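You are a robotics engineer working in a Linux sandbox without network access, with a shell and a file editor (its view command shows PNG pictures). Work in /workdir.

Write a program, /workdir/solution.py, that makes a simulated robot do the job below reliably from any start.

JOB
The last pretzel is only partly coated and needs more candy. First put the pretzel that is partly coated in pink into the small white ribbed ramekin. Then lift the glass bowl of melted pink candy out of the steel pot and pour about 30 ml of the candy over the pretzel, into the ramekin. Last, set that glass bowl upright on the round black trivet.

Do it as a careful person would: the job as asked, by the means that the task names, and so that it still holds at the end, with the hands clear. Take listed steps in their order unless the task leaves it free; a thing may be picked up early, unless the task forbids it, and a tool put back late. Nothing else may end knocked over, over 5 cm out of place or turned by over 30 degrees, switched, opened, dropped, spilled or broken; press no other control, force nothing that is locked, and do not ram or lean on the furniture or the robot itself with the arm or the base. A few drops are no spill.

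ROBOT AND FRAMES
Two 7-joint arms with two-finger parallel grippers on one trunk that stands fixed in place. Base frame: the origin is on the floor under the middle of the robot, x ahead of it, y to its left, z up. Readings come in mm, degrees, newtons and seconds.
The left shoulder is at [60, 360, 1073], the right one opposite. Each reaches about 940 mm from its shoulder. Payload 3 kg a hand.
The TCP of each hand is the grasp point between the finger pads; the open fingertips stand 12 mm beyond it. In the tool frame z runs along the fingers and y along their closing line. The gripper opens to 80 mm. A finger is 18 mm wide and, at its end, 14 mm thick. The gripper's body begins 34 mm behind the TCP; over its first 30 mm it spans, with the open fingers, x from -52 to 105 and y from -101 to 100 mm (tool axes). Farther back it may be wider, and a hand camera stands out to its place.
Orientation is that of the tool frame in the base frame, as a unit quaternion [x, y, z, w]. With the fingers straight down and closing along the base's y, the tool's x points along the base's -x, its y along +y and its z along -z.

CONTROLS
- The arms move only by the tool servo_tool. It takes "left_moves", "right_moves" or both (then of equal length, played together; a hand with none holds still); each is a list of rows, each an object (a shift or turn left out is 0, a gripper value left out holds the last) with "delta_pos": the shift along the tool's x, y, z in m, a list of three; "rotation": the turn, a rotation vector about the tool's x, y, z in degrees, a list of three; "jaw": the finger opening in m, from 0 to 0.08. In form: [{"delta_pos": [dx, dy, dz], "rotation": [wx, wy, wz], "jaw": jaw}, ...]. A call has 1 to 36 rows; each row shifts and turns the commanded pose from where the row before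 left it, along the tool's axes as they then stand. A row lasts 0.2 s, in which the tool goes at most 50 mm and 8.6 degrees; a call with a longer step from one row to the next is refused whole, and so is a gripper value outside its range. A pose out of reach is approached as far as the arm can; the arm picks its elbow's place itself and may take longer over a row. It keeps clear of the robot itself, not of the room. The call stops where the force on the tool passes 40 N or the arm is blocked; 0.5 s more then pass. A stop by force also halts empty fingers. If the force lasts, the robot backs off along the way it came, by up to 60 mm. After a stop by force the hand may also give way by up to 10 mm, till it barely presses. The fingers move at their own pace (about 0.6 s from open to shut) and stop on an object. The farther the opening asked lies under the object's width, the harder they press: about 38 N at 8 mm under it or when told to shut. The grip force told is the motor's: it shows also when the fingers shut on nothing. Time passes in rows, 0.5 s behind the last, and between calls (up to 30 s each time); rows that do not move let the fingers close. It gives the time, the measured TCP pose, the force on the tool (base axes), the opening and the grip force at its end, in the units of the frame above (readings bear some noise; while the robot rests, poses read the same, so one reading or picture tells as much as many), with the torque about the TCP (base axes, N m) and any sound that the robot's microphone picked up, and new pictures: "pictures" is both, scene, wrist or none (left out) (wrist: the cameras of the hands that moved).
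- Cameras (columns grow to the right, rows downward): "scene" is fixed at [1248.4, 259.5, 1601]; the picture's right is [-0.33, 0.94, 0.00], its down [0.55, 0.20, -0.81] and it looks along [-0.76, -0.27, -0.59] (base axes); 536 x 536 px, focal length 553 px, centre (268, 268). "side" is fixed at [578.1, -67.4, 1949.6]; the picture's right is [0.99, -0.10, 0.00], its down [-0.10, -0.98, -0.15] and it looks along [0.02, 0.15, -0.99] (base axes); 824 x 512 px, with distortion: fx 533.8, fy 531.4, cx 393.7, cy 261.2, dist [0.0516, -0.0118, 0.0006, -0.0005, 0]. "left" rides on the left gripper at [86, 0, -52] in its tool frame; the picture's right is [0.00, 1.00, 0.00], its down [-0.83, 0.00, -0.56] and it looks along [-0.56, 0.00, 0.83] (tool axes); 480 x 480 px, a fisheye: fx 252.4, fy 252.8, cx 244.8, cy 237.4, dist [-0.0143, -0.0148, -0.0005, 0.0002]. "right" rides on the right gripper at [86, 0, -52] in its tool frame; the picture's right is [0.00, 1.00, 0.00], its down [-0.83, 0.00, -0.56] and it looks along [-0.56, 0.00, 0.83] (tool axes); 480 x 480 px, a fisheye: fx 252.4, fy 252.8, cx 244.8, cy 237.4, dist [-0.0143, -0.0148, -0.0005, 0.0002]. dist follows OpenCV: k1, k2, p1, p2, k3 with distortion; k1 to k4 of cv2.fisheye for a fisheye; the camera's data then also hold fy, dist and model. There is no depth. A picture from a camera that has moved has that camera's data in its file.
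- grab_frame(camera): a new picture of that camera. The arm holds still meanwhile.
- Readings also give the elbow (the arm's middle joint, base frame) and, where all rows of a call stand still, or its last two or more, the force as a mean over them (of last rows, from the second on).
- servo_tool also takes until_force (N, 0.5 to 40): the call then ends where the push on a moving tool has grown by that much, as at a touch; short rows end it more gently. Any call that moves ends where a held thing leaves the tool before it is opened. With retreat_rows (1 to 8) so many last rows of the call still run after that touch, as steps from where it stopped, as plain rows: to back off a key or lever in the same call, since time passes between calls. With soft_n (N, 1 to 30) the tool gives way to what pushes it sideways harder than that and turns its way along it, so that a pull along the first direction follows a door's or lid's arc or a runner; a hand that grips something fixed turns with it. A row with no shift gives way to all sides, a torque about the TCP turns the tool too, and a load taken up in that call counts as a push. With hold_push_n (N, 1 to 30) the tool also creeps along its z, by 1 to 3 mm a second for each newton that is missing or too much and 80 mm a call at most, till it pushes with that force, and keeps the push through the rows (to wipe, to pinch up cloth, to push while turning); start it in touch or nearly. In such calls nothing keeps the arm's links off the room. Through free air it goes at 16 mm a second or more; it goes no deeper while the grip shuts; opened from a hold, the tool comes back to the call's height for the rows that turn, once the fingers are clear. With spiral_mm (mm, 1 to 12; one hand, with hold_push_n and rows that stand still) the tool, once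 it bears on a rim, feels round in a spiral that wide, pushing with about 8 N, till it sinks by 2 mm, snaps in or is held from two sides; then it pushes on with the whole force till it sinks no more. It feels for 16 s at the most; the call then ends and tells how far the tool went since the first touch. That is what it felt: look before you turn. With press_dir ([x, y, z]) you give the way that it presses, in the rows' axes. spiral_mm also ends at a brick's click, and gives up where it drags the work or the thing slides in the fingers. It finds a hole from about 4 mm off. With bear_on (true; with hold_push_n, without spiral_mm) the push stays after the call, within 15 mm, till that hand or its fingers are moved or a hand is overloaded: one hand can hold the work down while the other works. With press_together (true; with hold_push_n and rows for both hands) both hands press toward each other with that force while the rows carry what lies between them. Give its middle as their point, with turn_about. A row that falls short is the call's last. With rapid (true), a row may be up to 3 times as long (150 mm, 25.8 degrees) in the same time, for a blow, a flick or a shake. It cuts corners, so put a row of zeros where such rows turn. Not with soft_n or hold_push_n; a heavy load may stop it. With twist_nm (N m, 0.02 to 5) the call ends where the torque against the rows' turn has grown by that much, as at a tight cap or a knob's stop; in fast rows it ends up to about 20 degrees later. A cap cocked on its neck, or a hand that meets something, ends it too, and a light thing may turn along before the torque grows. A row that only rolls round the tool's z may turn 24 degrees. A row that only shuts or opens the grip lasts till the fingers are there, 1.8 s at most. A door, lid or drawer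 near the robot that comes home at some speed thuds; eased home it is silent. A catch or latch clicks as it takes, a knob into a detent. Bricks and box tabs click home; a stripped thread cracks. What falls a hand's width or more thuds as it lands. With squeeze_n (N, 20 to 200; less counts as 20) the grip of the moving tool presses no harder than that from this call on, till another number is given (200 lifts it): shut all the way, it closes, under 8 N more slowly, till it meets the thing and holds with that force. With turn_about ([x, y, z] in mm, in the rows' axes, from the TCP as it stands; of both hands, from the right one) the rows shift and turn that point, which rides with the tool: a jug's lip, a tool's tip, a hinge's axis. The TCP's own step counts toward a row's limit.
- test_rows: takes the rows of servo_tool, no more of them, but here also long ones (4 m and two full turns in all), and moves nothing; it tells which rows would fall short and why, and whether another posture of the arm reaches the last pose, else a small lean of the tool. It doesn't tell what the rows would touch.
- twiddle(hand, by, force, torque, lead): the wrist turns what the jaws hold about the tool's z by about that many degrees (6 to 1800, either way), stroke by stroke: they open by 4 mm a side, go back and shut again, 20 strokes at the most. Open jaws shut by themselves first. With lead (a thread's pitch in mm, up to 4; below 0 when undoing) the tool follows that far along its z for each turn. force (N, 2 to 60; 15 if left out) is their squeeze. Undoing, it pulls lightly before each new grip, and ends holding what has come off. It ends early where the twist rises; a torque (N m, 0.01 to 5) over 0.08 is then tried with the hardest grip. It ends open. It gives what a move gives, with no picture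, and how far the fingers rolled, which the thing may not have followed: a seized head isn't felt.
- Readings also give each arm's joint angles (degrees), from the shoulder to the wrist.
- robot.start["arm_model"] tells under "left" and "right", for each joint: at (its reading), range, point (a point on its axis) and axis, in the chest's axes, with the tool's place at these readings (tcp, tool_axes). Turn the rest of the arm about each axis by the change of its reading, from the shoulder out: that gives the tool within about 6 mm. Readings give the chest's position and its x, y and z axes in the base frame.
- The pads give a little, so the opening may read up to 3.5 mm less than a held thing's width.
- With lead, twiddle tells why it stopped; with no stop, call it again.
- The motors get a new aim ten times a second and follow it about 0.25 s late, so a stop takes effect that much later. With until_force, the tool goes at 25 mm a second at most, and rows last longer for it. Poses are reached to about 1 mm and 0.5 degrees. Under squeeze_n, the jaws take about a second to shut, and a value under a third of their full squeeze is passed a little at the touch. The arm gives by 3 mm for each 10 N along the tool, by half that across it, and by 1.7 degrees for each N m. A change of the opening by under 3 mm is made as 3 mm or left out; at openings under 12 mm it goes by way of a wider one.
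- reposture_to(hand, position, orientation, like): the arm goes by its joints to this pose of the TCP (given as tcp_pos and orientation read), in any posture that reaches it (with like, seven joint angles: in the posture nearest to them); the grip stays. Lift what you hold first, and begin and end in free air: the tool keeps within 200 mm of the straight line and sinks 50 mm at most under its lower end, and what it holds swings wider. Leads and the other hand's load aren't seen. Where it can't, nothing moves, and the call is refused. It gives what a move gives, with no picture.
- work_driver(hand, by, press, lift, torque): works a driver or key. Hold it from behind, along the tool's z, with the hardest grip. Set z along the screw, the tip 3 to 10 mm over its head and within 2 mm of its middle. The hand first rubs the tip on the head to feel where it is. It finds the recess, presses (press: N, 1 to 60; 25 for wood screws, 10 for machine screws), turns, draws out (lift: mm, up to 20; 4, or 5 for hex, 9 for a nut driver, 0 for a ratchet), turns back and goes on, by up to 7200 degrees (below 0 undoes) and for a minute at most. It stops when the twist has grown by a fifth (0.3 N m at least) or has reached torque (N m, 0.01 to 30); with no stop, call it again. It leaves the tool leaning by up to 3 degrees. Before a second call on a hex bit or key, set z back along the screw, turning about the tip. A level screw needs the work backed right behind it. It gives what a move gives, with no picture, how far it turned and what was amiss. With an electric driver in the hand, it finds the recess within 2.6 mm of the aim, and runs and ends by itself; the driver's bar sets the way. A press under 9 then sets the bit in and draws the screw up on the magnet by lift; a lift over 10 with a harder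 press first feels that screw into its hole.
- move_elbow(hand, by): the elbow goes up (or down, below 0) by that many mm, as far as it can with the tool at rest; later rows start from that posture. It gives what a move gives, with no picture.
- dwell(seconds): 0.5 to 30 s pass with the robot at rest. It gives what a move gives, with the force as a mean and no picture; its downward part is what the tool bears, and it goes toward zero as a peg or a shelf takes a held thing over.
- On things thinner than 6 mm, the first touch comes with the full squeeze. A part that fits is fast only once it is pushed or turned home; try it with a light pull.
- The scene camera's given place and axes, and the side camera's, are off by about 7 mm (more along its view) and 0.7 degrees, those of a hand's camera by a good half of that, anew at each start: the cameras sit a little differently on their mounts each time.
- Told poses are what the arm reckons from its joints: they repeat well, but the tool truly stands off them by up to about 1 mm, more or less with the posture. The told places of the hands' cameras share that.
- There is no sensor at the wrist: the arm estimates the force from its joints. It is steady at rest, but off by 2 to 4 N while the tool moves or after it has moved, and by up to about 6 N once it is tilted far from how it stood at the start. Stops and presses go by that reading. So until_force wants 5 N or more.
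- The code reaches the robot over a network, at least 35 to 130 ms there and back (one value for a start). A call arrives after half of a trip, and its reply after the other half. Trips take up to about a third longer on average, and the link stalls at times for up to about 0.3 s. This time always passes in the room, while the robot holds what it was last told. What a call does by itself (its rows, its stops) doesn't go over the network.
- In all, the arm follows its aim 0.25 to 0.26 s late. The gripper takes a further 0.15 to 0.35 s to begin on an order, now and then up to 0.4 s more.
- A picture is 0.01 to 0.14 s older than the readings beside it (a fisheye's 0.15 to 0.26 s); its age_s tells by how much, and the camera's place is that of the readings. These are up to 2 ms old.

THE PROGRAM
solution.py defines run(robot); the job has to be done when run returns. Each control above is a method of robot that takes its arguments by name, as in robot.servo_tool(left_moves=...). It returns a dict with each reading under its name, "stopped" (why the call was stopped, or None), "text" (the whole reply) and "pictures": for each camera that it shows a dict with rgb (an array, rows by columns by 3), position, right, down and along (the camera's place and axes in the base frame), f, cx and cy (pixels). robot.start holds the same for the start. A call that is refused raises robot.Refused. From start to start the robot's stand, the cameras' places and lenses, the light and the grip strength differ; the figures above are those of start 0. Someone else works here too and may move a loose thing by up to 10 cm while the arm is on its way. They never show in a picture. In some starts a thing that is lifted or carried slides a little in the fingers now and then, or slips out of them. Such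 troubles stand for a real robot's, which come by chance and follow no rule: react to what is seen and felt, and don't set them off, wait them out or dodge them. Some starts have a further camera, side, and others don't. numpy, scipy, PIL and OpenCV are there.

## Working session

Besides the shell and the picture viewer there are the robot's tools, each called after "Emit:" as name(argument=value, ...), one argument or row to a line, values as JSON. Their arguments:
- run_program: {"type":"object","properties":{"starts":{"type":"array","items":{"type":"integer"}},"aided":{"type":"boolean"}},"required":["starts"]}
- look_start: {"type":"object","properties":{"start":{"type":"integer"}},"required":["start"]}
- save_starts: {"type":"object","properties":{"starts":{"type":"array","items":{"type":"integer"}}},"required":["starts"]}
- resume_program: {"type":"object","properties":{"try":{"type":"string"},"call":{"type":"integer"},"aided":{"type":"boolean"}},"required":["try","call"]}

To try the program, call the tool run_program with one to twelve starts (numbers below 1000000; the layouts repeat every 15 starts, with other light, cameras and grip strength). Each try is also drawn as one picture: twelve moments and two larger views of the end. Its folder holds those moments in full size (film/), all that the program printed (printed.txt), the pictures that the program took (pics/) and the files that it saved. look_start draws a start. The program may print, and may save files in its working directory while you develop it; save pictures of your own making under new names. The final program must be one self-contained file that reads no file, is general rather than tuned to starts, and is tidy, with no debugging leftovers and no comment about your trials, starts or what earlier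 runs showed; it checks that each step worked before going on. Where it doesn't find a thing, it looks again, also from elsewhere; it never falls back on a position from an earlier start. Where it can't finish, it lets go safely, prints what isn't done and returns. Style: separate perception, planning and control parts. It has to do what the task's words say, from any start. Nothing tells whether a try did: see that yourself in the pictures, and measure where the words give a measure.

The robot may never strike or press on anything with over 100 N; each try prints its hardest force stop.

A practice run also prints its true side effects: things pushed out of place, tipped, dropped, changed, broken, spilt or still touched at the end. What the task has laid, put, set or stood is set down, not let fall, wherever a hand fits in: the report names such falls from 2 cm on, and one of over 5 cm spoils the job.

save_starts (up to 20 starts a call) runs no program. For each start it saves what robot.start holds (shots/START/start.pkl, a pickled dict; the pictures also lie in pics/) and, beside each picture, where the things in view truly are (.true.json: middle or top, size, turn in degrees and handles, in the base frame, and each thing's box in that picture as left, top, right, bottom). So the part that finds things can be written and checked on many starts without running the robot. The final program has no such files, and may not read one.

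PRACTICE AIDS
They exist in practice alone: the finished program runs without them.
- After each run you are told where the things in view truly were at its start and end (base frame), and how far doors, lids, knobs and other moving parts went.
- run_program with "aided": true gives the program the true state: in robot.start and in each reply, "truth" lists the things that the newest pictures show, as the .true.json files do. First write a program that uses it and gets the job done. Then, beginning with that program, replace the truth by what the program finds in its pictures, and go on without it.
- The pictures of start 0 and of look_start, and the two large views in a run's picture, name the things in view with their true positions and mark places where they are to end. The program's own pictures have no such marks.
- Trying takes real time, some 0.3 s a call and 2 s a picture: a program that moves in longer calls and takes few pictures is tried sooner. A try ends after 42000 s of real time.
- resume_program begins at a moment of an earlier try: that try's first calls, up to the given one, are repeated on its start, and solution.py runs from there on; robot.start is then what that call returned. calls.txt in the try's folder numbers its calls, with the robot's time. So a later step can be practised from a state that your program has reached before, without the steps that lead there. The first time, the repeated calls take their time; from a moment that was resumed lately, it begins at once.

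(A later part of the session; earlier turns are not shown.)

View /workdir/v/a.png

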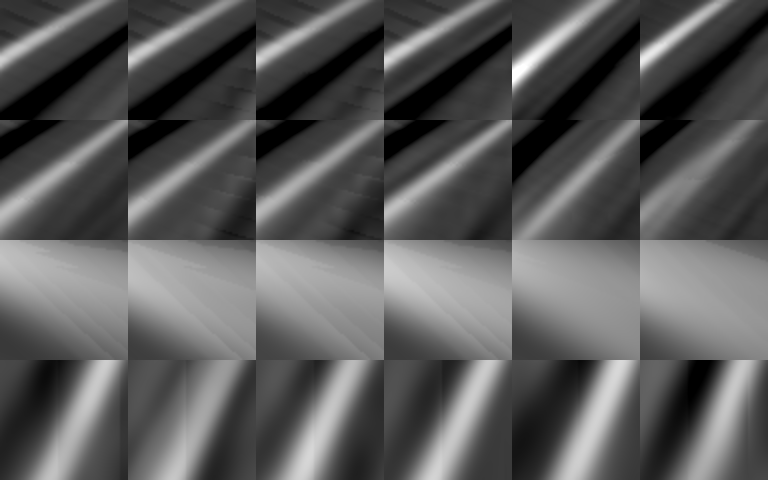

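```bash
cd /workdir && ls -la . src dev runs | head -100 && cat src/00_head.py src/10_cam.py
```

```text
.:
total 96
drwxr-xr-x 10 agent agent  4096 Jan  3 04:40 .
drwxr-xr-x 22 root  root   4096 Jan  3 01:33 ..
drwxr-xr-x  2 agent agent  4096 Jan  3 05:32 __pycache__
drwxr-xr-x  2 agent agent  4096 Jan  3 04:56 dev
drwxr-xr-x  2 agent agent  4096 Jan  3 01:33 pics
drwxr-xr-x 26 agent agent  4096 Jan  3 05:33 runs
drwxr-xr-x 22 agent agent  4096 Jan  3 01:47 shots
-rw-r--r--  1 agent agent 51792 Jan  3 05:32 solution.py
drwxr-xr-x  2 agent agent  4096 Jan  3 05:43 src
drwxr-xr-x  3 agent agent  4096 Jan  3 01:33 start0
-rw-r--r--  1 agent agent   693 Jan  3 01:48 summ.py
drwxr-xr-x  2 agent agent  4096 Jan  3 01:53 v

dev:
total 92
drwxr-xr-x  2 agent agent 4096 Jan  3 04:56 .
drwxr-xr-x 10 agent agent 4096 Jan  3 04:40 ..
-rw-r--r--  1 agent agent 4307 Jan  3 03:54 base.py
-rwxr-xr-x  1 agent agent  298 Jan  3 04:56 build.sh
-rw-r--r--  1 agent agent 2218 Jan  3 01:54 cam.py
-rw-r--r--  1 agent agent 1235 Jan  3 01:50 e1.py
-rw-r--r--  1 agent agent 2486 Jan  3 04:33 e10.py
-rw-r--r--  1 agent agent 1705 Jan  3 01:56 e2.py
-rw-r--r--  1 agent agent 1877 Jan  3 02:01 e3.py
-rw-r--r--  1 agent agent 1171 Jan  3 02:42 e4.py
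-rw-r--r--  1 agent agent 2254 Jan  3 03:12 e5.py
-rw-r--r--  1 agent agent 1204 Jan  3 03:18 e6.py
-rw-r--r--  1 agent agent  724 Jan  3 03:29 e7.py
-rw-r--r--  1 agent agent 1212 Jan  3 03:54 e8.py
-rw-r--r--  1 agent agent  689 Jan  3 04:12 e9.py
-rwxr-xr-x  1 agent agent  227 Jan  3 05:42 lg.sh
-rw-r--r--  1 agent agent  740 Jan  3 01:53 mont.py
-rw-r--r--  1 agent agent 1477 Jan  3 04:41 mounts.pkl
-rw-r--r--  1 agent agent  444 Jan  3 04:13 pz.py
-rw-r--r--  1 agent agent 1154 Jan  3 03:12 t.py
-rw-r--r--  1 agent agent 2642 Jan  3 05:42 u.py
-rw-r--r--  1 agent agent 3664 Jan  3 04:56 wrap.py

runs:
total 104
drwxr-xr-x 26 agent agent 4096 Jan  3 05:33 .
drwxr-xr-x 10 agent agent 4096 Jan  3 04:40 ..
drwxr-xr-x  4 agent agent 4096 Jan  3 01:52 002_start1
drwxr-xr-x  4 agent agent 4096 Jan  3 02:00 003_start1
drwxr-xr-x  4 agent agent 4096 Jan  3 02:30 004_start1
drwxr-xr-x  4 agent agent 4096 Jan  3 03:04 005_start1
drwxr-xr-x  4 agent agent 4096 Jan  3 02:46 005_start10
drwxr-xr-x  4 agent agent 4096 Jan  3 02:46 005_start16
drwxr-xr-x  4 agent agent 4096 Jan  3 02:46 005_start4
drwxr-xr-x  4 agent agent 4096 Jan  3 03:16 006_start1
drwxr-xr-x  4 agent agent 4096 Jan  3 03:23 007_start1
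drwxr-xr-x  4 agent agent 4096 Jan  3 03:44 008_start1
drwxr-xr-x  4 agent agent 4096 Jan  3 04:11 009_start1
drwxr-xr-x  4 agent agent 4096 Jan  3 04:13 010_start1
drwxr-xr-x  4 agent agent 4096 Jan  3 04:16 011_start1
drwxr-xr-x  4 agent agent 4096 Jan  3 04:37 012_start0
drwxr-xr-x  4 agent agent 4096 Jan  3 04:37 012_start13
drwxr-xr-x  4 agent agent 4096 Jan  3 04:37 012_start19
drwxr-xr-x  4 agent agent 4096 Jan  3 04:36 012_start2
drwxr-xr-x  4 agent agent 4096 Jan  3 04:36 012_start3
drwxr-xr-x  4 agent agent 4096 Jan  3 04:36 012_start5
drwxr-xr-x  4 agent agent 4096 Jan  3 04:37 012_start7
drwxr-xr-x  4 agent agent 4096 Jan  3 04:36 012_start9
drwxr-xr-x  4 agent agent 4096 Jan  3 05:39 013_start20
drwxr-xr-x  4 agent agent 4096 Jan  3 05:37 013_start21
drwxr-xr-x  4 agent agent 4096 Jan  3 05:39 013_start22

src:
total 68
drwxr-xr-x  2 agent agent  4096 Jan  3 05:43 .
drwxr-xr-x 10 agent agent  4096 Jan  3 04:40 ..
-rw-r--r--  1 agent agent  2937 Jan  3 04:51 00_head.py
-rw-r--r--  1 agent agent  9888 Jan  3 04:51 10_cam.py
-rw-r--r--  1 agent agent  6788 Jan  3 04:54 20_things.py
-rw-r--r--  1 agent agent  2770 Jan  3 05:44 24_held.py
-rw-r--r--  1 agent agent  2296 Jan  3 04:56 25_candy.py
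-rw-r--r--  1 agent agent  7694 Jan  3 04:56 30_plan.py
-rw-r--r--  1 agent agent  3321 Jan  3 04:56 40_control.py
-rw-r--r--  1 agent agent 14562 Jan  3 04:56 50_job.py
"""Put the pretzel into the ramekin, pour 30 ml of candy over it and set the bowl on the trivet.

Lengths are in mm and angles in degrees, in the robot's base frame unless a name says otherwise.
The file has five parts: geometry, perception, planning, control and the job itself.
"""
from dataclasses import dataclass

import cv2
import numpy as np
from scipy import ndimage
from scipy.optimize import least_squares
from scipy.spatial.transform import Rotation

# ======================================================================================
# Geometry
# ======================================================================================

UP = np.array([0.0, 0.0, 1.0])
DOWN = np.diag([-1.0, 1.0, -1.0])  # tool axes with the fingers pointing straight down
EYE_IN_TOOL = np.array([86.0, 0.0, -52.0])
EYE_AXES = np.array([[0, 1, 0], [-0.8263, 0, -0.5632], [-0.5632, 0, 0.8263]])  # right, down, along
FINGER_TIP = 12.0  # how far the fingertips stand beyond the TCP

# Sizes of the things; heights count from the counter.
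TRIVET_RADIUS, TRIVET_TOP = 90.0, 17.0
PRETZEL_THICKNESS = 12.0
RAMEKIN_TOP, RAMEKIN_DEPTH = 45.0, 39.0
RAMEKIN_MOUTH, RAMEKIN_FLOOR = 40.0, 35.0  # inner radii
POT_REACH, POT_TOP = 152.0, 146.0  # with its handles
STEAMER_TOP = 135.0
BOWL_RIM_IN_POT = 161.0
BOWL_RADIUS, BOWL_WALL, BOWL_HEIGHT = 75.0, 67.5, 74.0  # outside of the rim, middle of the wall


def unit(v):
    v = np.asarray(v, float)
    return v / np.linalg.norm(v)


def turn(axis, degrees):
    return rotation_matrix(unit(axis) * degrees)


def heading(azimuth):
    """Level unit vector(s) at that azimuth."""
    a = np.radians(azimuth)
    return np.stack([np.cos(a), np.sin(a), np.zeros_like(a)], -1)


def azimuth_of(v):
    return float(np.degrees(np.arctan2(v[1], v[0])))


def wrap(degrees):
    return (degrees + 180.0) % 360.0 - 180.0


def at(xy, z):
    return np.array([xy[0], xy[1], z], float)


def level_distance(a, b):
    return float(np.hypot(a[0] - b[0], a[1] - b[1]))


def circle(radius, z, count=36):
    return radius * heading(np.linspace(0.0, 360.0, count, endpoint=False)) + z * UP


def rotation_vector(matrix):
    return Rotation.from_matrix(matrix).as_rotvec(degrees=True)


def rotation_matrix(vector):
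    return Rotation.from_rotvec(vector, degrees=True).as_matrix()


@dataclass(frozen=True)
class Pose:
    pos: np.ndarray
    axes: np.ndarray

    def __matmul__(self, inner):
        return Pose(self.place(inner.pos), self.axes @ inner.axes)

    def inverse(self):
        return Pose(-self.pos @ self.axes, self.axes.T)

    def place(self, points):
        return self.pos + np.asarray(points, float) @ self.axes.T

    def shifted(self, by):
        return Pose(self.pos + by, self.axes)

    def distance(self, other):
        return float(np.linalg.norm(self.pos - other.pos))

    def angle(self, other):
        return float(np.linalg.norm(rotation_vector(self.axes.T @ other.axes)))


# ======================================================================================
# Perception: cameras
# ======================================================================================


class Camera:
    """A picture with its lens and place; `mount` corrects the place (shift and turn in its own axes)."""

    def __init__(self, picture, mount=None, gap=None):
        self.gap = gap
        self.rgb = np.asarray(picture["rgb"])
        self.pos = np.array(picture["position"], float)
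        self.axes = Rotation.from_matrix([picture["right"], picture["down"], picture["along"]]).as_matrix()
        self.tool = Pose(self.pos, self.axes.T @ EYE_AXES) @ Pose(-EYE_IN_TOOL, np.eye(3))
        if mount is not None:
            self.pos = self.pos + mount[:3] @ self.axes
            self.axes = rotation_matrix(mount[3:]) @ self.axes
        self.focal = np.array([picture["f"], picture.get("fy", picture["f"])], float)
        self.middle = np.array([picture["cx"], picture["cy"]], float)
        self.fisheye = picture.get("model") == "fisheye"
        self.dist = np.array(picture.get("dist", np.zeros(5)), float)
        self._free = self._tones = None

    def _fisheye_gain(self, angle):
        k, a2 = self.dist, angle * angle
        return 1 + a2 * (k[0] + a2 * (k[1] + a2 * (k[2] + a2 * k[3])))

    def _radial_gain(self, r2):
        k = self.dist
        return 1 + r2 * (k[0] + r2 * (k[1] + r2 * k[4]))

    def project(self, points):
        q = (np.asarray(points, float) - self.pos) @ self.axes.T
        if self.fisheye:
            r = np.hypot(q[..., 0], q[..., 1]) + 1e-9
            angle = np.minimum(np.arctan2(r, q[..., 2]), 1.6)
            flat = q[..., :2] * (angle * self._fisheye_gain(angle) / r)[..., None]
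        else:
            flat = q[..., :2] / np.maximum(q[..., 2:], 1e-3)
            flat = flat * self._radial_gain(np.minimum((flat * flat).sum(-1), 2.0))[..., None]
        return flat * self.focal + self.middle

    def rays(self, pixels):
        seen = (np.asarray(pixels, float) - self.middle) / self.focal
        if self.fisheye:
            bent = np.linalg.norm(seen, axis=-1) + 1e-9
            angle = bent
            for _ in range(8):
                angle = bent / self._fisheye_gain(angle)
            q = np.concatenate([seen * (np.sin(angle) / bent)[..., None], np.cos(angle)[..., None]], -1)
        else:
            flat = seen
            for _ in range(8):
                flat = seen / self._radial_gain((flat * flat).sum(-1, keepdims=True))
            q = np.concatenate([flat, np.ones_like(flat[..., :1])], -1)
            q /= np.linalg.norm(q, axis=-1, keepdims=True)
        return q @ self.axes

    def on_level(self, pixels, z):
        rays = self.rays(pixels)
        return self.pos + rays * ((z - self.pos[2]) / rays[..., 2])[..., None]

    @property
    def free(self):
        """Mask of the pixels that show the room, not the lens's rim or the camera's own hand."""
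        if self._free is None:
            rows, cols = self.rgb.shape[:2]
            free = np.ones((rows, cols), np.uint8)
            if self.gap is not None:
                pixels = np.dstack(np.meshgrid(np.arange(cols), np.arange(rows)))
                rays = self.rays(pixels)
                in_tool = rays @ self.tool.axes
                free[rays @ self.axes[2] < np.cos(np.radians(61))] = 0
                free[np.arctan2(-in_tool[..., 0], in_tool[..., 2]) > np.radians(68)] = 0
                for side in (-1, 1):
                    finger = [(x * half, side * (self.gap / 2 + y), z) for x in (-1, 1)
                              for half, z, thick in ((10, 13, 15), (13, -8, 23), (22, -34, 52)) for y in (-1, thick)]
                    outline = self.project(self.tool.place(finger))
                    cv2.fillConvexPoly(free, cv2.convexHull(np.round(outline).astype(np.int32)), 0)
            self._free = free
        return self._free

    @property
    def tones(self):
        """Per pixel: log brightness (0 for the room's white), redness and yellowness, free of colour cast."""
        if self._tones is None:
            logs = np.log(cv2.GaussianBlur(self.rgb.astype(np.float32), (0, 0), 0.6) + 8)
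            tones = np.dstack([logs.mean(-1), logs[..., 0] - logs[..., 1], logs[..., 1] - logs[..., 2]])
            greys = tones[(self.free > 0) & (np.abs(tones[..., 1:]) < 0.2).all(-1) & (self.rgb.max(-1) < 253)]
            if len(greys):
                tones -= np.median(greys[greys[:, 0] >= np.percentile(greys[:, 0], 70)], axis=0)
            self._tones = tones
        return self._tones

    def sample(self, points, image=None):
        """Tones (or values of another image) at a 2-D array of points, and which of these are in view."""
        pixels = self.project(points).astype(np.float32)
        values = cv2.remap(self.tones if image is None else image, pixels, None, cv2.INTER_LINEAR)
        return values, cv2.remap(self.free, pixels, None, cv2.INTER_NEAREST) > 0


class Plan:
    """A square grid on a level plane; a picture mapped on it shows that plane from straight above."""

    def __init__(self, middle, reach, step):
        self.step, self.z = step, middle[2]
        ticks = np.arange(-reach, reach + step / 2, step)
        self.origin = np.array(middle[:2], float) + ticks[0]
        x, y = np.meshgrid(middle[0] + ticks, middle[1] + ticks, indexing="ij")
        self.points = np.dstack([x, y, np.full_like(x, self.z)])

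    def place(self, cell):
        xy = self.origin + np.asarray(cell, float) * self.step
        return np.concatenate([xy, np.full_like(xy[..., :1], self.z)], -1)


# ======================================================================================
# Perception: the mounts of the hand cameras and the height of the counter
# ======================================================================================


def _texture(camera, plan):
    """Fine grain of the plane as this camera sees it, and where it is seen well."""
    grey = np.log(camera.rgb.astype(np.float32).mean(-1) + 20)
    values, seen = camera.sample(plan.points, cv2.GaussianBlur(grey, (0, 0), 0.6))
    sight = plan.points - camera.pos
    seen &= -sight[..., 2] > 0.55 * np.linalg.norm(sight, axis=-1)
    grain = cv2.GaussianBlur(values, (0, 0), 1.5 / plan.step) - cv2.GaussianBlur(values, (0, 0), 6 / plan.step)
    return np.clip(grain, -0.12, 0.12), seen


def _peak(score, row, col):
    """Sub-cell place of a maximum."""
    def offset(a, b, c):
        return 0.5 * (a - c) / min(a - 2 * b + c, -1e-9)
    return np.array([row + offset(*score[row - 1:row + 2, col]), col + offset(*score[row, col - 1:col + 2])])


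def _matches(cameras, plan, search):
    """Pixel pairs that show the same patch of the plane: (first camera, second camera, pixels, pixels)."""
    views = [_texture(c, plan) for c in cameras]
    half, search = int(20 / plan.step), int(search / plan.step)
    box = np.ones((2 * half + 1,) * 2, np.uint8)
    whole = [cv2.erode(seen.astype(np.uint8), box) > 0 for _, seen in views]
    ticks = range(half + search, plan.points.shape[0] - half - search, half)
    found = []
    for i in range(len(cameras)):
        for j in range(i):
            pairs = []
            for r in ticks:
                for c in ticks:
                    if not (whole[i][r, c] and whole[j][r, c]):
                        continue
                    patch = views[i][0][r - half:r + half + 1, c - half:c + half + 1]
                    wide = half + search
                    area = views[j][0][r - wide:r + wide + 1, c - wide:c + wide + 1]
                    score = cv2.matchTemplate(area, patch, cv2.TM_CCOEFF_NORMED)
                    row, col = np.unravel_index(score.argmax(), score.shape)
                    rival = score.copy()
                    rival[max(row - 3, 0):row + 4, max(col - 3, 0):col + 4] = -1
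                    inside = 0 < row < 2 * search and 0 < col < 2 * search
                    if inside and score[row, col] > max(0.6, rival.max() + 0.12):
                        pairs.append([(r, c), _peak(score, row, col) + (r - search, c - search)])
            if pairs:
                spots = plan.place(np.array(pairs, float))
                found.append((i, j, cameras[i].project(spots[:, 0]), cameras[j].project(spots[:, 1])))
    return found


def find_counter(cameras, middle):
    """Height of the level plane on which the pictures agree best."""
    def agreement(z):
        plan = Plan(at(middle, z), 300, 3.0)
        views = [_texture(c, plan) for c in cameras]
        return sum((a * b)[seen_a & seen_b].sum()
                   for i, (a, seen_a) in enumerate(views) for b, seen_b in views[:i])
    return max(np.arange(700.0, cameras[0].pos[2] - 150, 5.0), key=agreement)


def calibrate(pictures, gap, middle, counter):
    """Mount correction and counter height that make one hand's pictures agree on the counter's grain.

    Returns them with the number of patches that agree.
    """
    prior = np.array([4.0, 4.0, 4.0, 0.4, 0.4, 0.4])
    mount, agreeing = np.zeros(6), 0
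    for search in (26, 9):
        cameras = [Camera(p, mount, gap) for p in pictures]
        found = _matches(cameras, Plan(at(middle, counter), 380, 1.5), search)
        if not found:
            return np.zeros(6), counter, 0

        def misfit(x):
            trial = [Camera(p, x[:6]) for p in pictures]
            return np.concatenate([(trial[i].on_level(a, x[6]) - trial[j].on_level(b, x[6]))[:, :2]
                                   for i, j, a, b in found])

        x = np.append(mount, counter)
        for scale in (4.0, 1.5, 0.6):
            x = least_squares(lambda x: np.append(misfit(x), 0.7 * x[:6] / prior), x, loss="cauchy", f_scale=scale).x
        mount, counter = x[:6], x[6]
        agreeing = int((np.linalg.norm(misfit(x), axis=1) < 1.2).sum())
    return mount, counter, agreeing
```

```bash
cd /workdir && cat src/20_things.py src/24_held.py src/25_candy.py
```

```text
# ======================================================================================
# Perception: the things of the job
# ======================================================================================

LIGHT, RED, YELLOW = 0, 1, 2  # channels of Camera.tones


@dataclass(frozen=True)
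class Ring:
    """A level circular edge: across it, outward, a tone changes by at least `contrast`."""
    radius: float
    tone: int
    contrast: float
    width: float  # half the distance over which it changes


RAMEKIN_RIM = Ring(41.0, LIGHT, 0.15, 2.0)
TRIVET_RIM = Ring(TRIVET_RADIUS, LIGHT, 0.40, 3.0)
CANDY_SHORE = Ring(64.0, RED, -0.10, 2.5)
STEAMER_RIM = Ring(102.3, LIGHT, 0.25, 2.2)


def _ring_votes(camera, plan, ring):
    """For each cell of the plan, how much of such a ring around it the picture shows (0 to 1)."""
    tones, seen = camera.sample(plan.points)
    pad = int((ring.radius + 2 * ring.width) / plan.step) + 2
    tone = np.pad(np.where(seen, tones[..., ring.tone], np.nan), pad, constant_values=np.nan)
    size = seen.shape[0]

    def shifted(offset):
        r, c = np.round(offset[:2] / plan.step).astype(int) + pad
        return tone[r:r + size, c:c + size]

    votes, count = np.zeros(seen.shape), np.zeros(seen.shape)
    for way in heading(np.arange(0.0, 360.0, 7.5)):
        change = shifted(way * (ring.radius + ring.width)) - shifted(way * (ring.radius - ring.width))
        votes += np.nan_to_num(np.clip(change / ring.contrast, -1, 1))
        count += np.isfinite(change)
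    return votes / np.maximum(count, 36)


def _ring_edges(camera, middle, ring, search):
    """Pixels on the ring's edge, sought along spokes within `search` of where it is expected."""
    ways = heading(np.arange(0.0, 360.0, 4.0))
    radii = ring.radius + np.arange(-search - 4, search + 4.1, 0.25)
    tones, seen = camera.sample(middle + ways[:, None] * radii[:, None])
    slope = ndimage.gaussian_filter1d(tones[..., ring.tone] / ring.contrast, 2 * ring.width, axis=1, order=1)
    slope = ndimage.uniform_filter1d(slope, 3, axis=0, mode="wrap")[:, 16:-16] * 8 * ring.width
    best = slope.argmax(1)
    good = seen.all(1) & (slope.max(1) > 0.5) & (best > 0) & (best < slope.shape[1] - 1)
    return camera.project(middle + ways[good] * radii[best[good] + 16, None])


def fit_ring(cameras, guess, ring, free_height=0.01, free_radius=0.3):
    """Middle of the ring near `guess` and the share of its edge that was found."""
    x = np.append(guess, ring.radius)
    prior, slack = x[2:].copy(), np.array([free_height, free_radius])
    for search in (1.3 * ring.width, ring.width, ring.width):
        edges = [_ring_edges(c, x[:3], Ring(x[3], ring.tone, ring.contrast, ring.width), search) for c in cameras]
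        if sum(len(e) for e in edges) < 20:
            return x[:3], 0.0

        def misfit(x):
            spots = np.concatenate([c.on_level(e, x[2]) for c, e in zip(cameras, edges)])
            return np.linalg.norm(spots - x[:3], axis=1) - x[3]

        x = least_squares(lambda x: np.append(misfit(x), (x[2:] - prior) / slack), x, loss="soft_l1", f_scale=0.5).x
    return x[:3], float((np.abs(misfit(x)) < 0.6 * ring.width).sum()) / (90 * len(cameras))


def _likeliest_ring(camera, middle, reach, ring):
    """The vote for the best such ring within `reach` of `middle`, and its place."""
    plan = Plan(middle, reach + ring.radius + 10, 1.5)
    votes = cv2.blur(_ring_votes(camera, plan, ring), (2, 2), anchor=(0, 0))
    votes[np.linalg.norm(plan.points - middle, axis=-1) > reach] = 0
    cell = np.unravel_index(votes.argmax(), votes.shape)
    return votes[cell], plan.place(np.add(cell, 0.5))


def _find_ring(camera, middle, reach, ring, least_vote, least_share):
    vote, place = _likeliest_ring(camera, middle, reach, ring)
    if vote < least_vote:
        return None
    place, share = fit_ring([camera], place, ring, free_height=1.0)
    return place if share >= least_share else None


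def find_ramekin(camera, near, reach, counter):
    """Middle of the ramekin's rim."""
    rim = _find_ring(camera, at(near, counter + RAMEKIN_TOP), reach, RAMEKIN_RIM, 0.62, 0.5)
    if rim is None:
        return None
    tones, seen = camera.sample(rim + circle(RAMEKIN_RIM.radius + 2, 0)[None])
    white = (tones[..., LIGHT] > -0.6) & (np.abs(tones[..., RED]) < 0.1)
    return rim if white[seen].mean() > 0.55 else None


def find_trivet(camera, near, reach, counter):
    """Middle of the trivet's top."""
    return _find_ring(camera, at(near, counter + TRIVET_TOP), reach, TRIVET_RIM, 0.5, 0.45)


def find_pot(camera, bowl, counter):
    """Middle of the steamer's rim around the bowl."""
    return _find_ring(camera, at(bowl, counter + STEAMER_TOP), 30, STEAMER_RIM, 0.5, 0.4)


def find_candy(camera, near, reach, bottom):
    """Middle of the candy's surface in a bowl whose foot is at the height `bottom`."""
    vote, place = max((_likeliest_ring(camera, at(near, bottom + fill), reach, CANDY_SHORE)
                       for fill in (12, 22, 32, 42)), key=lambda found: found[0])
    if vote < 0.5:
        return None
    place, share = fit_ring([camera], place, CANDY_SHORE, free_height=10)
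    return place if share > 0.45 else None


def is_pink(tones):
    return (tones[..., RED] > 0.19) & (tones[..., YELLOW] < 0.16)


def is_dough(tones):
    return (tones[..., RED] > 0.19) & (tones[..., YELLOW] > 0.2)


@dataclass(frozen=True)
class Pretzel:
    pos: np.ndarray
    azimuth: float  # of its length, from the bare end to the coated one


def find_pretzel(camera, near, reach, z):
    """The partly coated pretzel: a blob of its size with a pink and a brown part, lying at that height."""
    plan = Plan(at(near, z), reach + 40, 0.5 if reach < 80 else 1.0)
    tones, seen = camera.sample(plan.points)
    coat, dough = is_pink(tones) & seen, is_dough(tones) & seen
    coloured = ((tones[..., RED] > 0.19) & seen).astype(np.uint8)
    size = int(2.5 / plan.step) | 1
    labels, _ = ndimage.label(cv2.morphologyEx(coloured, cv2.MORPH_OPEN, np.ones((size, size), np.uint8)))
    cell, found = plan.step ** 2, []
    for label in np.flatnonzero(np.bincount(labels.ravel())[1:] * cell > 450) + 1:
        blob = labels == label
        pink, brown = plan.points[blob & coat], plan.points[blob & dough]
        if len(pink) * cell < 300 or len(brown) * cell < 25:
            continue
        azimuth = azimuth_of(pink.mean(0) - brown.mean(0))
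        axes = turn(UP, azimuth)
        low, high = np.percentile(plan.points[blob] @ axes, [0.5, 99.5], axis=0)
        length, width = (high - low)[:2]
        if 32 < length < 66 and 22 < width < 52:
            found.append(Pretzel(axes @ (low + high) / 2, azimuth))
    return min(found, key=lambda pretzel: level_distance(pretzel.pos, near), default=None)


# ======================================================================================
# Perception: the bowl in the hand
# ======================================================================================

# The bowl's frame lies in the middle of its rim, with x toward the grip and z up. Its holder's camera sees these
# circles as borders of pink: radius, height, bearings from the grip, and whether the pink lies above or below.
BOWL_BORDERS = [(69.0, 0.0, (35, 100), 1),  # top of the near rim
                (73.0, -9.0, (35, 100), -1),  # underside of the near rim
                (66.5, -26.0, (150, 270), -1),  # top of the smear on the far wall
                (62.0, -66.0, (0, 130), 1)]  # foot


def slipped(hold, slip):
    """The hold after the bowl has dipped and swung about the pads (degrees) and slid along the fingers (mm)."""
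    return Pose(slip[2] * UP, rotation_matrix([slip[0], slip[1], 0.0])) @ hold


def measure_slip(camera, hold):
    """The slip from `hold` that the holder's camera shows, or None if it does not make out the bowl."""
    points = np.concatenate([r * heading(-np.linspace(*span, 24)) + z * UP for r, z, span, _ in BOWL_BORDERS])
    pinkward = np.repeat([side for *_, side in BOWL_BORDERS], 24)[:, None] * UP
    bowl = camera.tool @ hold
    tangent = camera.project(bowl.place(points @ turn(UP, 1))) - camera.project(bowl.place(points))
    normal = tangent[:, ::-1] * [1, -1] / np.linalg.norm(tangent, axis=1, keepdims=True)
    toward = camera.project(bowl.place(points + pinkward)) - camera.project(bowl.place(points))
    normal *= np.sign((normal * toward).sum(1))[:, None]
    redness = np.clip(camera.tones[..., RED], 0.03, 0.22)

    def contrasts(slips, width):
        turns = rotation_matrix(slips * [1, 1, 0])
        in_tool = np.einsum("sij,pj->spi", turns, hold.place(points)) + slips[:, None] * UP
        pixels = camera.project(camera.tool.place(in_tool))
        image = cv2.GaussianBlur(redness, (0, 0), width / 2)
        inner, outer, free = (cv2.remap(source, (pixels + way * width * normal).astype(np.float32), None, 1)
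                              for source, way in ((image, 1), (image, -1), (camera.free, 0)))
        return ((inner - outer) * free).mean(1) / 0.19

    def block(*ranges):
        return np.stack(np.meshgrid(*ranges), -1).reshape(-1, 3)

    slips = block(np.arange(-6, 25.0, 2), np.arange(-20, 21.0, 2), np.arange(-6, 11.0, 2))
    best = slips[contrasts(slips, 10).argmax()]
    for step, width in ((0.7, 6), (0.3, 4)):
        slips = best + block(*[np.arange(-4, 5) * step] * 3)
        scores = contrasts(slips, width)
        best = slips[scores.argmax()]
    global DBG; DBG = scores.max(), points, contrasts
    return best if scores.max() > 0.15 else None


# ======================================================================================
# Perception: the candy in the ramekin
# ======================================================================================

YIELD_LENGTH = 2.0  # thick candy stands sqrt(2 * this * d) high at a distance d from its free edge
PRETZEL_ML = 5.0


@dataclass(frozen=True)
class Mound:
    ml: float
    middle: np.ndarray  # of its mass, from the middle of the ramekin


def measure_mound(camera, rim):
    """The candy poured so far: its height everywhere follows from where its edge is seen."""
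    flat = Plan(np.zeros(3), RAMEKIN_FLOOR + 28, 0.5).points  # floor and wall, unrolled
    outward = np.linalg.norm(flat, axis=-1) + 1e-9
    height = np.maximum(outward - RAMEKIN_FLOOR, 0)
    radius = outward - height * (1 - (RAMEKIN_MOUTH - 1 - RAMEKIN_FLOOR) / RAMEKIN_DEPTH)
    inside = flat * (radius / outward)[..., None] + height[..., None] * UP
    points = rim + inside - RAMEKIN_DEPTH * UP
    tones, seen = camera.sample(points)
    sight = camera.pos - points
    mouth = points + sight * ((rim[2] - points[..., 2]) / sight[..., 2])[..., None]
    seen &= np.linalg.norm(mouth - rim, axis=-1) < RAMEKIN_MOUTH - 1.5

    nearest = ndimage.distance_transform_edt(~seen, return_distances=False, return_indices=True)
    pink = ((tones[..., RED] > 0.24)[tuple(nearest)] & (height < 27)).astype(np.uint8)
    pink = cv2.morphologyEx(pink, cv2.MORPH_CLOSE, np.ones((7, 7), np.uint8))
    pink = cv2.morphologyEx(pink, cv2.MORPH_OPEN, cv2.getStructuringElement(cv2.MORPH_ELLIPSE, (21, 21)))
    outlines, _ = cv2.findContours(pink, cv2.RETR_EXTERNAL, cv2.CHAIN_APPROX_NONE)
    if not outlines:
        return None
    outline = max(outlines, key=cv2.contourArea)
    cols, rows = outline[::2, 0].T
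    edge = inside[rows, cols][seen[rows, cols]]
    covered = cv2.drawContours(np.zeros_like(pink), [outline], 0, 1, -1) > 0
    floor = flat[::2, ::2][(covered & (height == 0))[::2, ::2]]
    if len(edge) < 15 or len(floor) < 100:
        return None
    distance = np.linalg.norm(floor[:, None, :2] - edge[:, :2], axis=-1)
    depth = np.sqrt((2 * YIELD_LENGTH * distance + edge[:, 2] ** 2).min(1))
    return Mound(float(depth.sum()) / 1000 - PRETZEL_ML, np.average(floor, axis=0, weights=depth))
```

```bash
cd /workdir && cat src/30_plan.py src/40_control.py
```

```text
# ======================================================================================
# Planning
# ======================================================================================

SHOULDER = {"left": np.array([60.0, 360.0, 1073.0]), "right": np.array([60.0, -360.0, 1073.0])}
MIDDLE_YAW = {"left": -54.0, "right": 56.0}  # the wrist rolls about 160 degrees to either side of this
HAND_LENGTH, WRIST_OFFSET, ARM_LENGTH = 207.0, 88.0, 700.0

SPOUT = np.array([0.0, BOWL_RADIUS, 0.0])  # bowl frame: middle of the rim, x to the grip, y to the spout
THROW = 10.0  # how far beyond the spout the candy lands
USUAL_SAG = 5.5  # how far the bowl dips in a grip on its rim
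BOWL_OUTLINE = np.concatenate([circle(BOWL_RADIUS, 0), circle(66, -58), circle(52, -BOWL_HEIGHT)])
HAND_OUTLINE = np.array([(x, y, z) for x in (-52, 25, 105) for y in (-100, 0, 100) for z in (-34, -64)], float)


def spare_reach(side, pose):
    """How much farther the arm could stretch at this pose of its tool."""
    fingers = pose.axes[:, 2]
    arm = SHOULDER[side] - (pose.pos - HAND_LENGTH * fingers)
    along = arm @ fingers
    return ARM_LENGTH - np.hypot(along, np.linalg.norm(arm - along * fingers) - WRIST_OFFSET)


def hand_down(pos, yaw, lean=0.0):
    return Pose(np.asarray(pos, float), turn(UP, yaw) @ turn([0, 1, 0], lean) @ DOWN)


def _yaw_and_lean(side, axes):
    _, _, z, w = Rotation.from_matrix(axes @ DOWN).as_quat()
    yaw = MIDDLE_YAW[side] + wrap(2 * np.degrees(np.arctan2(z, w)) - MIDDLE_YAW[side])
    return yaw, rotation_vector(turn(UP, -yaw) @ axes @ DOWN)


def path(side, start, goal, step=45.0, spin=8.0):
    """Poses of a straight move with a soft start and end, yawing the way round that the wrist allows."""
    (yaw, lean), (to_yaw, to_lean) = _yaw_and_lean(side, start.axes), _yaw_and_lean(side, goal.axes)
    span = max(start.distance(goal) / step, (abs(to_yaw - yaw) + np.linalg.norm(to_lean - lean)) / spin)
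    count = int(np.ceil(span)) + (2 if span > 1 else 1)
    pace = np.minimum(np.minimum(np.arange(1, count + 1), np.arange(count, 0, -1)), 3)
    return [Pose(start.pos + share * (goal.pos - start.pos),
                 turn(UP, yaw + share * (to_yaw - yaw)) @ rotation_matrix(lean + share * (to_lean - lean)) @ DOWN)
            for share in np.cumsum(pace) / pace.sum()]


def view_pose(eye, target, down, above=10.0):
    """Tool pose with the camera at `eye` and the target so many degrees above the picture's middle."""
    along = unit(target - eye)
    right = unit(np.cross(down, along))
    along = turn(right, -above) @ along
    axes = Rotation.from_matrix(np.array([right, np.cross(along, right), along]).T @ EYE_AXES).as_matrix()
    return Pose(eye - axes @ EYE_IN_TOOL, axes)


def view_from_above(side, target, height):
    """Tool pose that looks down on the target, from as nearly above it as the arm reaches."""
    for back in np.arange(0.0, 400.0, 20.0):
        eye = target + height * UP + back * unit(at(SHOULDER[side] - target, 0))
        pose = view_pose(eye, target, heading(180.0))
        if spare_reach(side, pose) > 15:
            break
    return pose


def survey_poses(side):
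    """Views of the counter in front of one shoulder, differing enough to calibrate that hand's camera."""
    y, z, way = (250.0, 1210.0, -1) if side == "left" else (-210.0, 1170.0, 1)
    return [hand_down((x, y, z + rise), way * yaw, lean)
            for x, rise, yaw, lean in ((540, 10, 0, 20), (620, -10, 90, 0), (590, -30, 175, 55), (620, 0, 175, 25))]


def search_spots(near):
    """Where to look for a thing: where it was, then around that place."""
    return [near] + [near + 130 * heading(azimuth) for azimuth in (0.0, 90.0, 270.0, 180.0)]


def pretzel_yaw(pretzel):
    """Yaw at which the fingers close across the pretzel's width."""
    return 70 + wrap(2 * (pretzel.azimuth - 70)) / 2


def rim_grips(bowl, pot):
    """Azimuths at which to pinch the bowl's rim, those with the most room beside the pot's wall first."""
    azimuths = [a for a in (70.0, 100.0, 150.0, 200.0) if spare_reach("left", rim_grip(bowl, a).shifted(110 * UP)) > 0]
    return sorted(azimuths, key=lambda a: (bowl - pot) @ heading(a))


def rim_grip(rim, azimuth):
    return hand_down(rim + BOWL_WALL * heading(azimuth), azimuth + 90)


def usual_hold(tool, rim, azimuth):
    """The bowl's pose in the tool frame as it is expected once the bowl hangs in the grip."""
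    return Pose(np.zeros(3), turn([1, 0, 0], USUAL_SAG)) @ tool.inverse() @ Pose(rim, turn(UP, azimuth))


def level_bowl(rim, azimuth, hold):
    """Tool pose that holds the bowl level, with the grip at that azimuth."""
    return Pose(rim, turn(UP, azimuth)) @ hold.inverse()


def onset_tilt(fill):
    """Tilt at which candy standing that high over the bowl's foot reaches the rim."""
    return 45.0 - 0.9 * (fill - 22.0)


@dataclass(frozen=True)
class Pour:
    """A pour to the side of the grip, toward `azimuth`, with the spout kept over one spot."""
    azimuth: float
    rise: float  # room between the bowl and the ramekin's rim

    def bowl(self, target, tilt):
        axes = turn(UP, self.azimuth - 90) @ turn([1, 0, 0], -tilt)
        lowest = ((BOWL_OUTLINE - SPOUT) @ axes.T)[:, 2].min()
        return Pose(target - THROW * heading(self.azimuth) + (self.rise - lowest) * UP - axes @ SPOUT, axes)

    def tool(self, target, tilt, hold):
        return self.bowl(target, tilt) @ hold.inverse()

    def watch(self, rim):
        """Tool pose from which the other hand sees both the spout and the inside of the ramekin."""
        target = rim - 15 * UP
        for aside in (28.0, 20.0, 10.0):
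            eye = target + 185 * (np.cos(np.radians(58)) * heading(self.azimuth + aside) + np.sin(np.radians(58)) * UP)
            pose = view_pose(eye, target, -UP)
            if spare_reach("right", pose) > 10:
                break
        return pose


def _is_free(poses, hold, pot):
    """Whether the left arm reaches all these poses with hand and bowl clear of the pot, whose top is `pot`."""
    outline = np.concatenate([HAND_OUTLINE, hold.place(BOWL_OUTLINE)])
    for pose in poses:
        points = pose.place(outline) - pot
        if spare_reach("left", pose) < 0 or ((np.hypot(*points.T[:2]) < POT_REACH + 10) & (points[:, 2] < 12)).any():
            return False
    return True


def plan_pour(start, hold, rim, pot):
    """A pour into the ramekin and the tool poses that lead to it from `start`, or None."""
    facing = azimuth_of(SHOULDER["left"] - rim) + 88
    carried = (start @ hold).pos
    for rise in (18.0, 55.0, 95.0):
        for swing in (0, 10, -10, 20, -20, 30, -30, -45, -60):
            pour = Pour(facing + swing, rise)
            tilted = [pour.tool(rim, tilt, hold) for tilt in (15, 30, 45, 60)]
            if not _is_free(tilted, hold, pot) or spare_reach("right", pour.watch(rim)) < 0:
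                continue
            for back in (0.0, 40.0, 80.0, 120.0, 180.0):
                over = at(pour.bowl(rim, 15).pos + back * heading(facing - 70), carried[2])
                via = level_bowl(over, pour.azimuth - 90, hold)
                if _is_free(path("left", start, via, 25) + path("left", via, tilted[0], 15), hold, pot):
                    return pour, [via, tilted[0]]
    return None


def plan_set_down(trivet, hold):
    """Tool pose that stands the bowl on the trivet, as near its middle as the arm reaches, or None."""
    facing = azimuth_of(SHOULDER["left"] - trivet)
    for back in np.arange(0.0, 36.0, 5.0):
        pose = level_bowl(trivet + back * heading(facing) + BOWL_HEIGHT * UP, facing, hold)
        if spare_reach("left", pose.shifted(45 * UP)) > -10:
            return pose
    return None


# ======================================================================================
# Control
# ======================================================================================


class Mishap(Exception):
    """A move or a step did not turn out as planned."""


class Arm:
    """One arm with its gripper and camera. `state` holds the latest readings and is shared by both arms."""

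    def __init__(self, robot, side, state):
        self.robot, self.side, self.state = robot, side, state
        self.mount = None

    @property
    def pose(self):
        return Pose(np.array(self.state[f"{self.side}_tcp_pos"], float),
                    Rotation.from_quat(self.state[f"{self.side}_orientation"]).as_matrix())

    @property
    def gap(self):
        return self.state[f"{self.side}_finger_gap"]

    @property
    def load(self):
        """Downward force on the tool."""
        return -self.state[f"{self.side}_wrist_force"][2]

    def _play(self, rows, **options):
        """Runs the rows; returns why they were stopped, if they were."""
        for first in range(0, len(rows), 36):
            self.state.update(self.robot.servo_tool(**{f"{self.side}_moves": rows[first:first + 36]}, **options))
            if self.state["stopped"]:
                break
        return self.state["stopped"]

    def _rows(self, poses, start):
        steps = [before.inverse() @ after for before, after in zip([start] + poses, poses)]
        return [{"delta_pos": (s.pos / 1000).tolist(), "rotation": rotation_vector(s.axes).tolist()} for s in steps]

    def follow(self, poses, start=None):
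        stopped = self._play(self._rows(poses, start or self.pose))
        if stopped:
            raise Mishap(f"the {self.side} arm was stopped: {stopped}")

    def move(self, goal, step=45.0, spin=8.0, within=None):
        """Straight move through free air; with `within` the tool has to arrive that near the goal."""
        self.follow(path(self.side, self.pose, goal, step, spin))
        if within and (self.pose.distance(goal) > within or self.pose.angle(goal) > within):
            self.follow(path(self.side, self.pose, goal, step, spin))
            if self.pose.distance(goal) > within or self.pose.angle(goal) > within:
                raise Mishap(f"the {self.side} arm does not reach {np.round(goal.pos)}")

    def rise_to(self, z, step=30.0):
        if self.pose.pos[2] < z:
            self.move(Pose(at(self.pose.pos, z), self.pose.axes), step)

    def feel_toward(self, goal, force=6.0, step=2.5):
        """Slow move that ends at the first touch; tells whether there was one."""
        return bool(self._play(self._rows(path(self.side, self.pose, goal, step), self.pose), until_force=force))

    def open(self, width):
        self._play([{"jaw": width / 1000}])

    def shut(self, squeeze):
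        self._play([{"jaw": 0.0}], squeeze_n=squeeze)

    def look(self):
        """The hand camera's picture, once the hand has come to rest."""
        self._play([{}, {}], pictures="wrist")
        return Camera(self.state["pictures"][self.side], self.mount, self.gap)

    def glance(self):
        """The hand camera's picture at once; for a hand that is at rest already."""
        return Camera(self.robot.grab_frame(camera=self.side)["pictures"][self.side], self.mount, self.gap)
```

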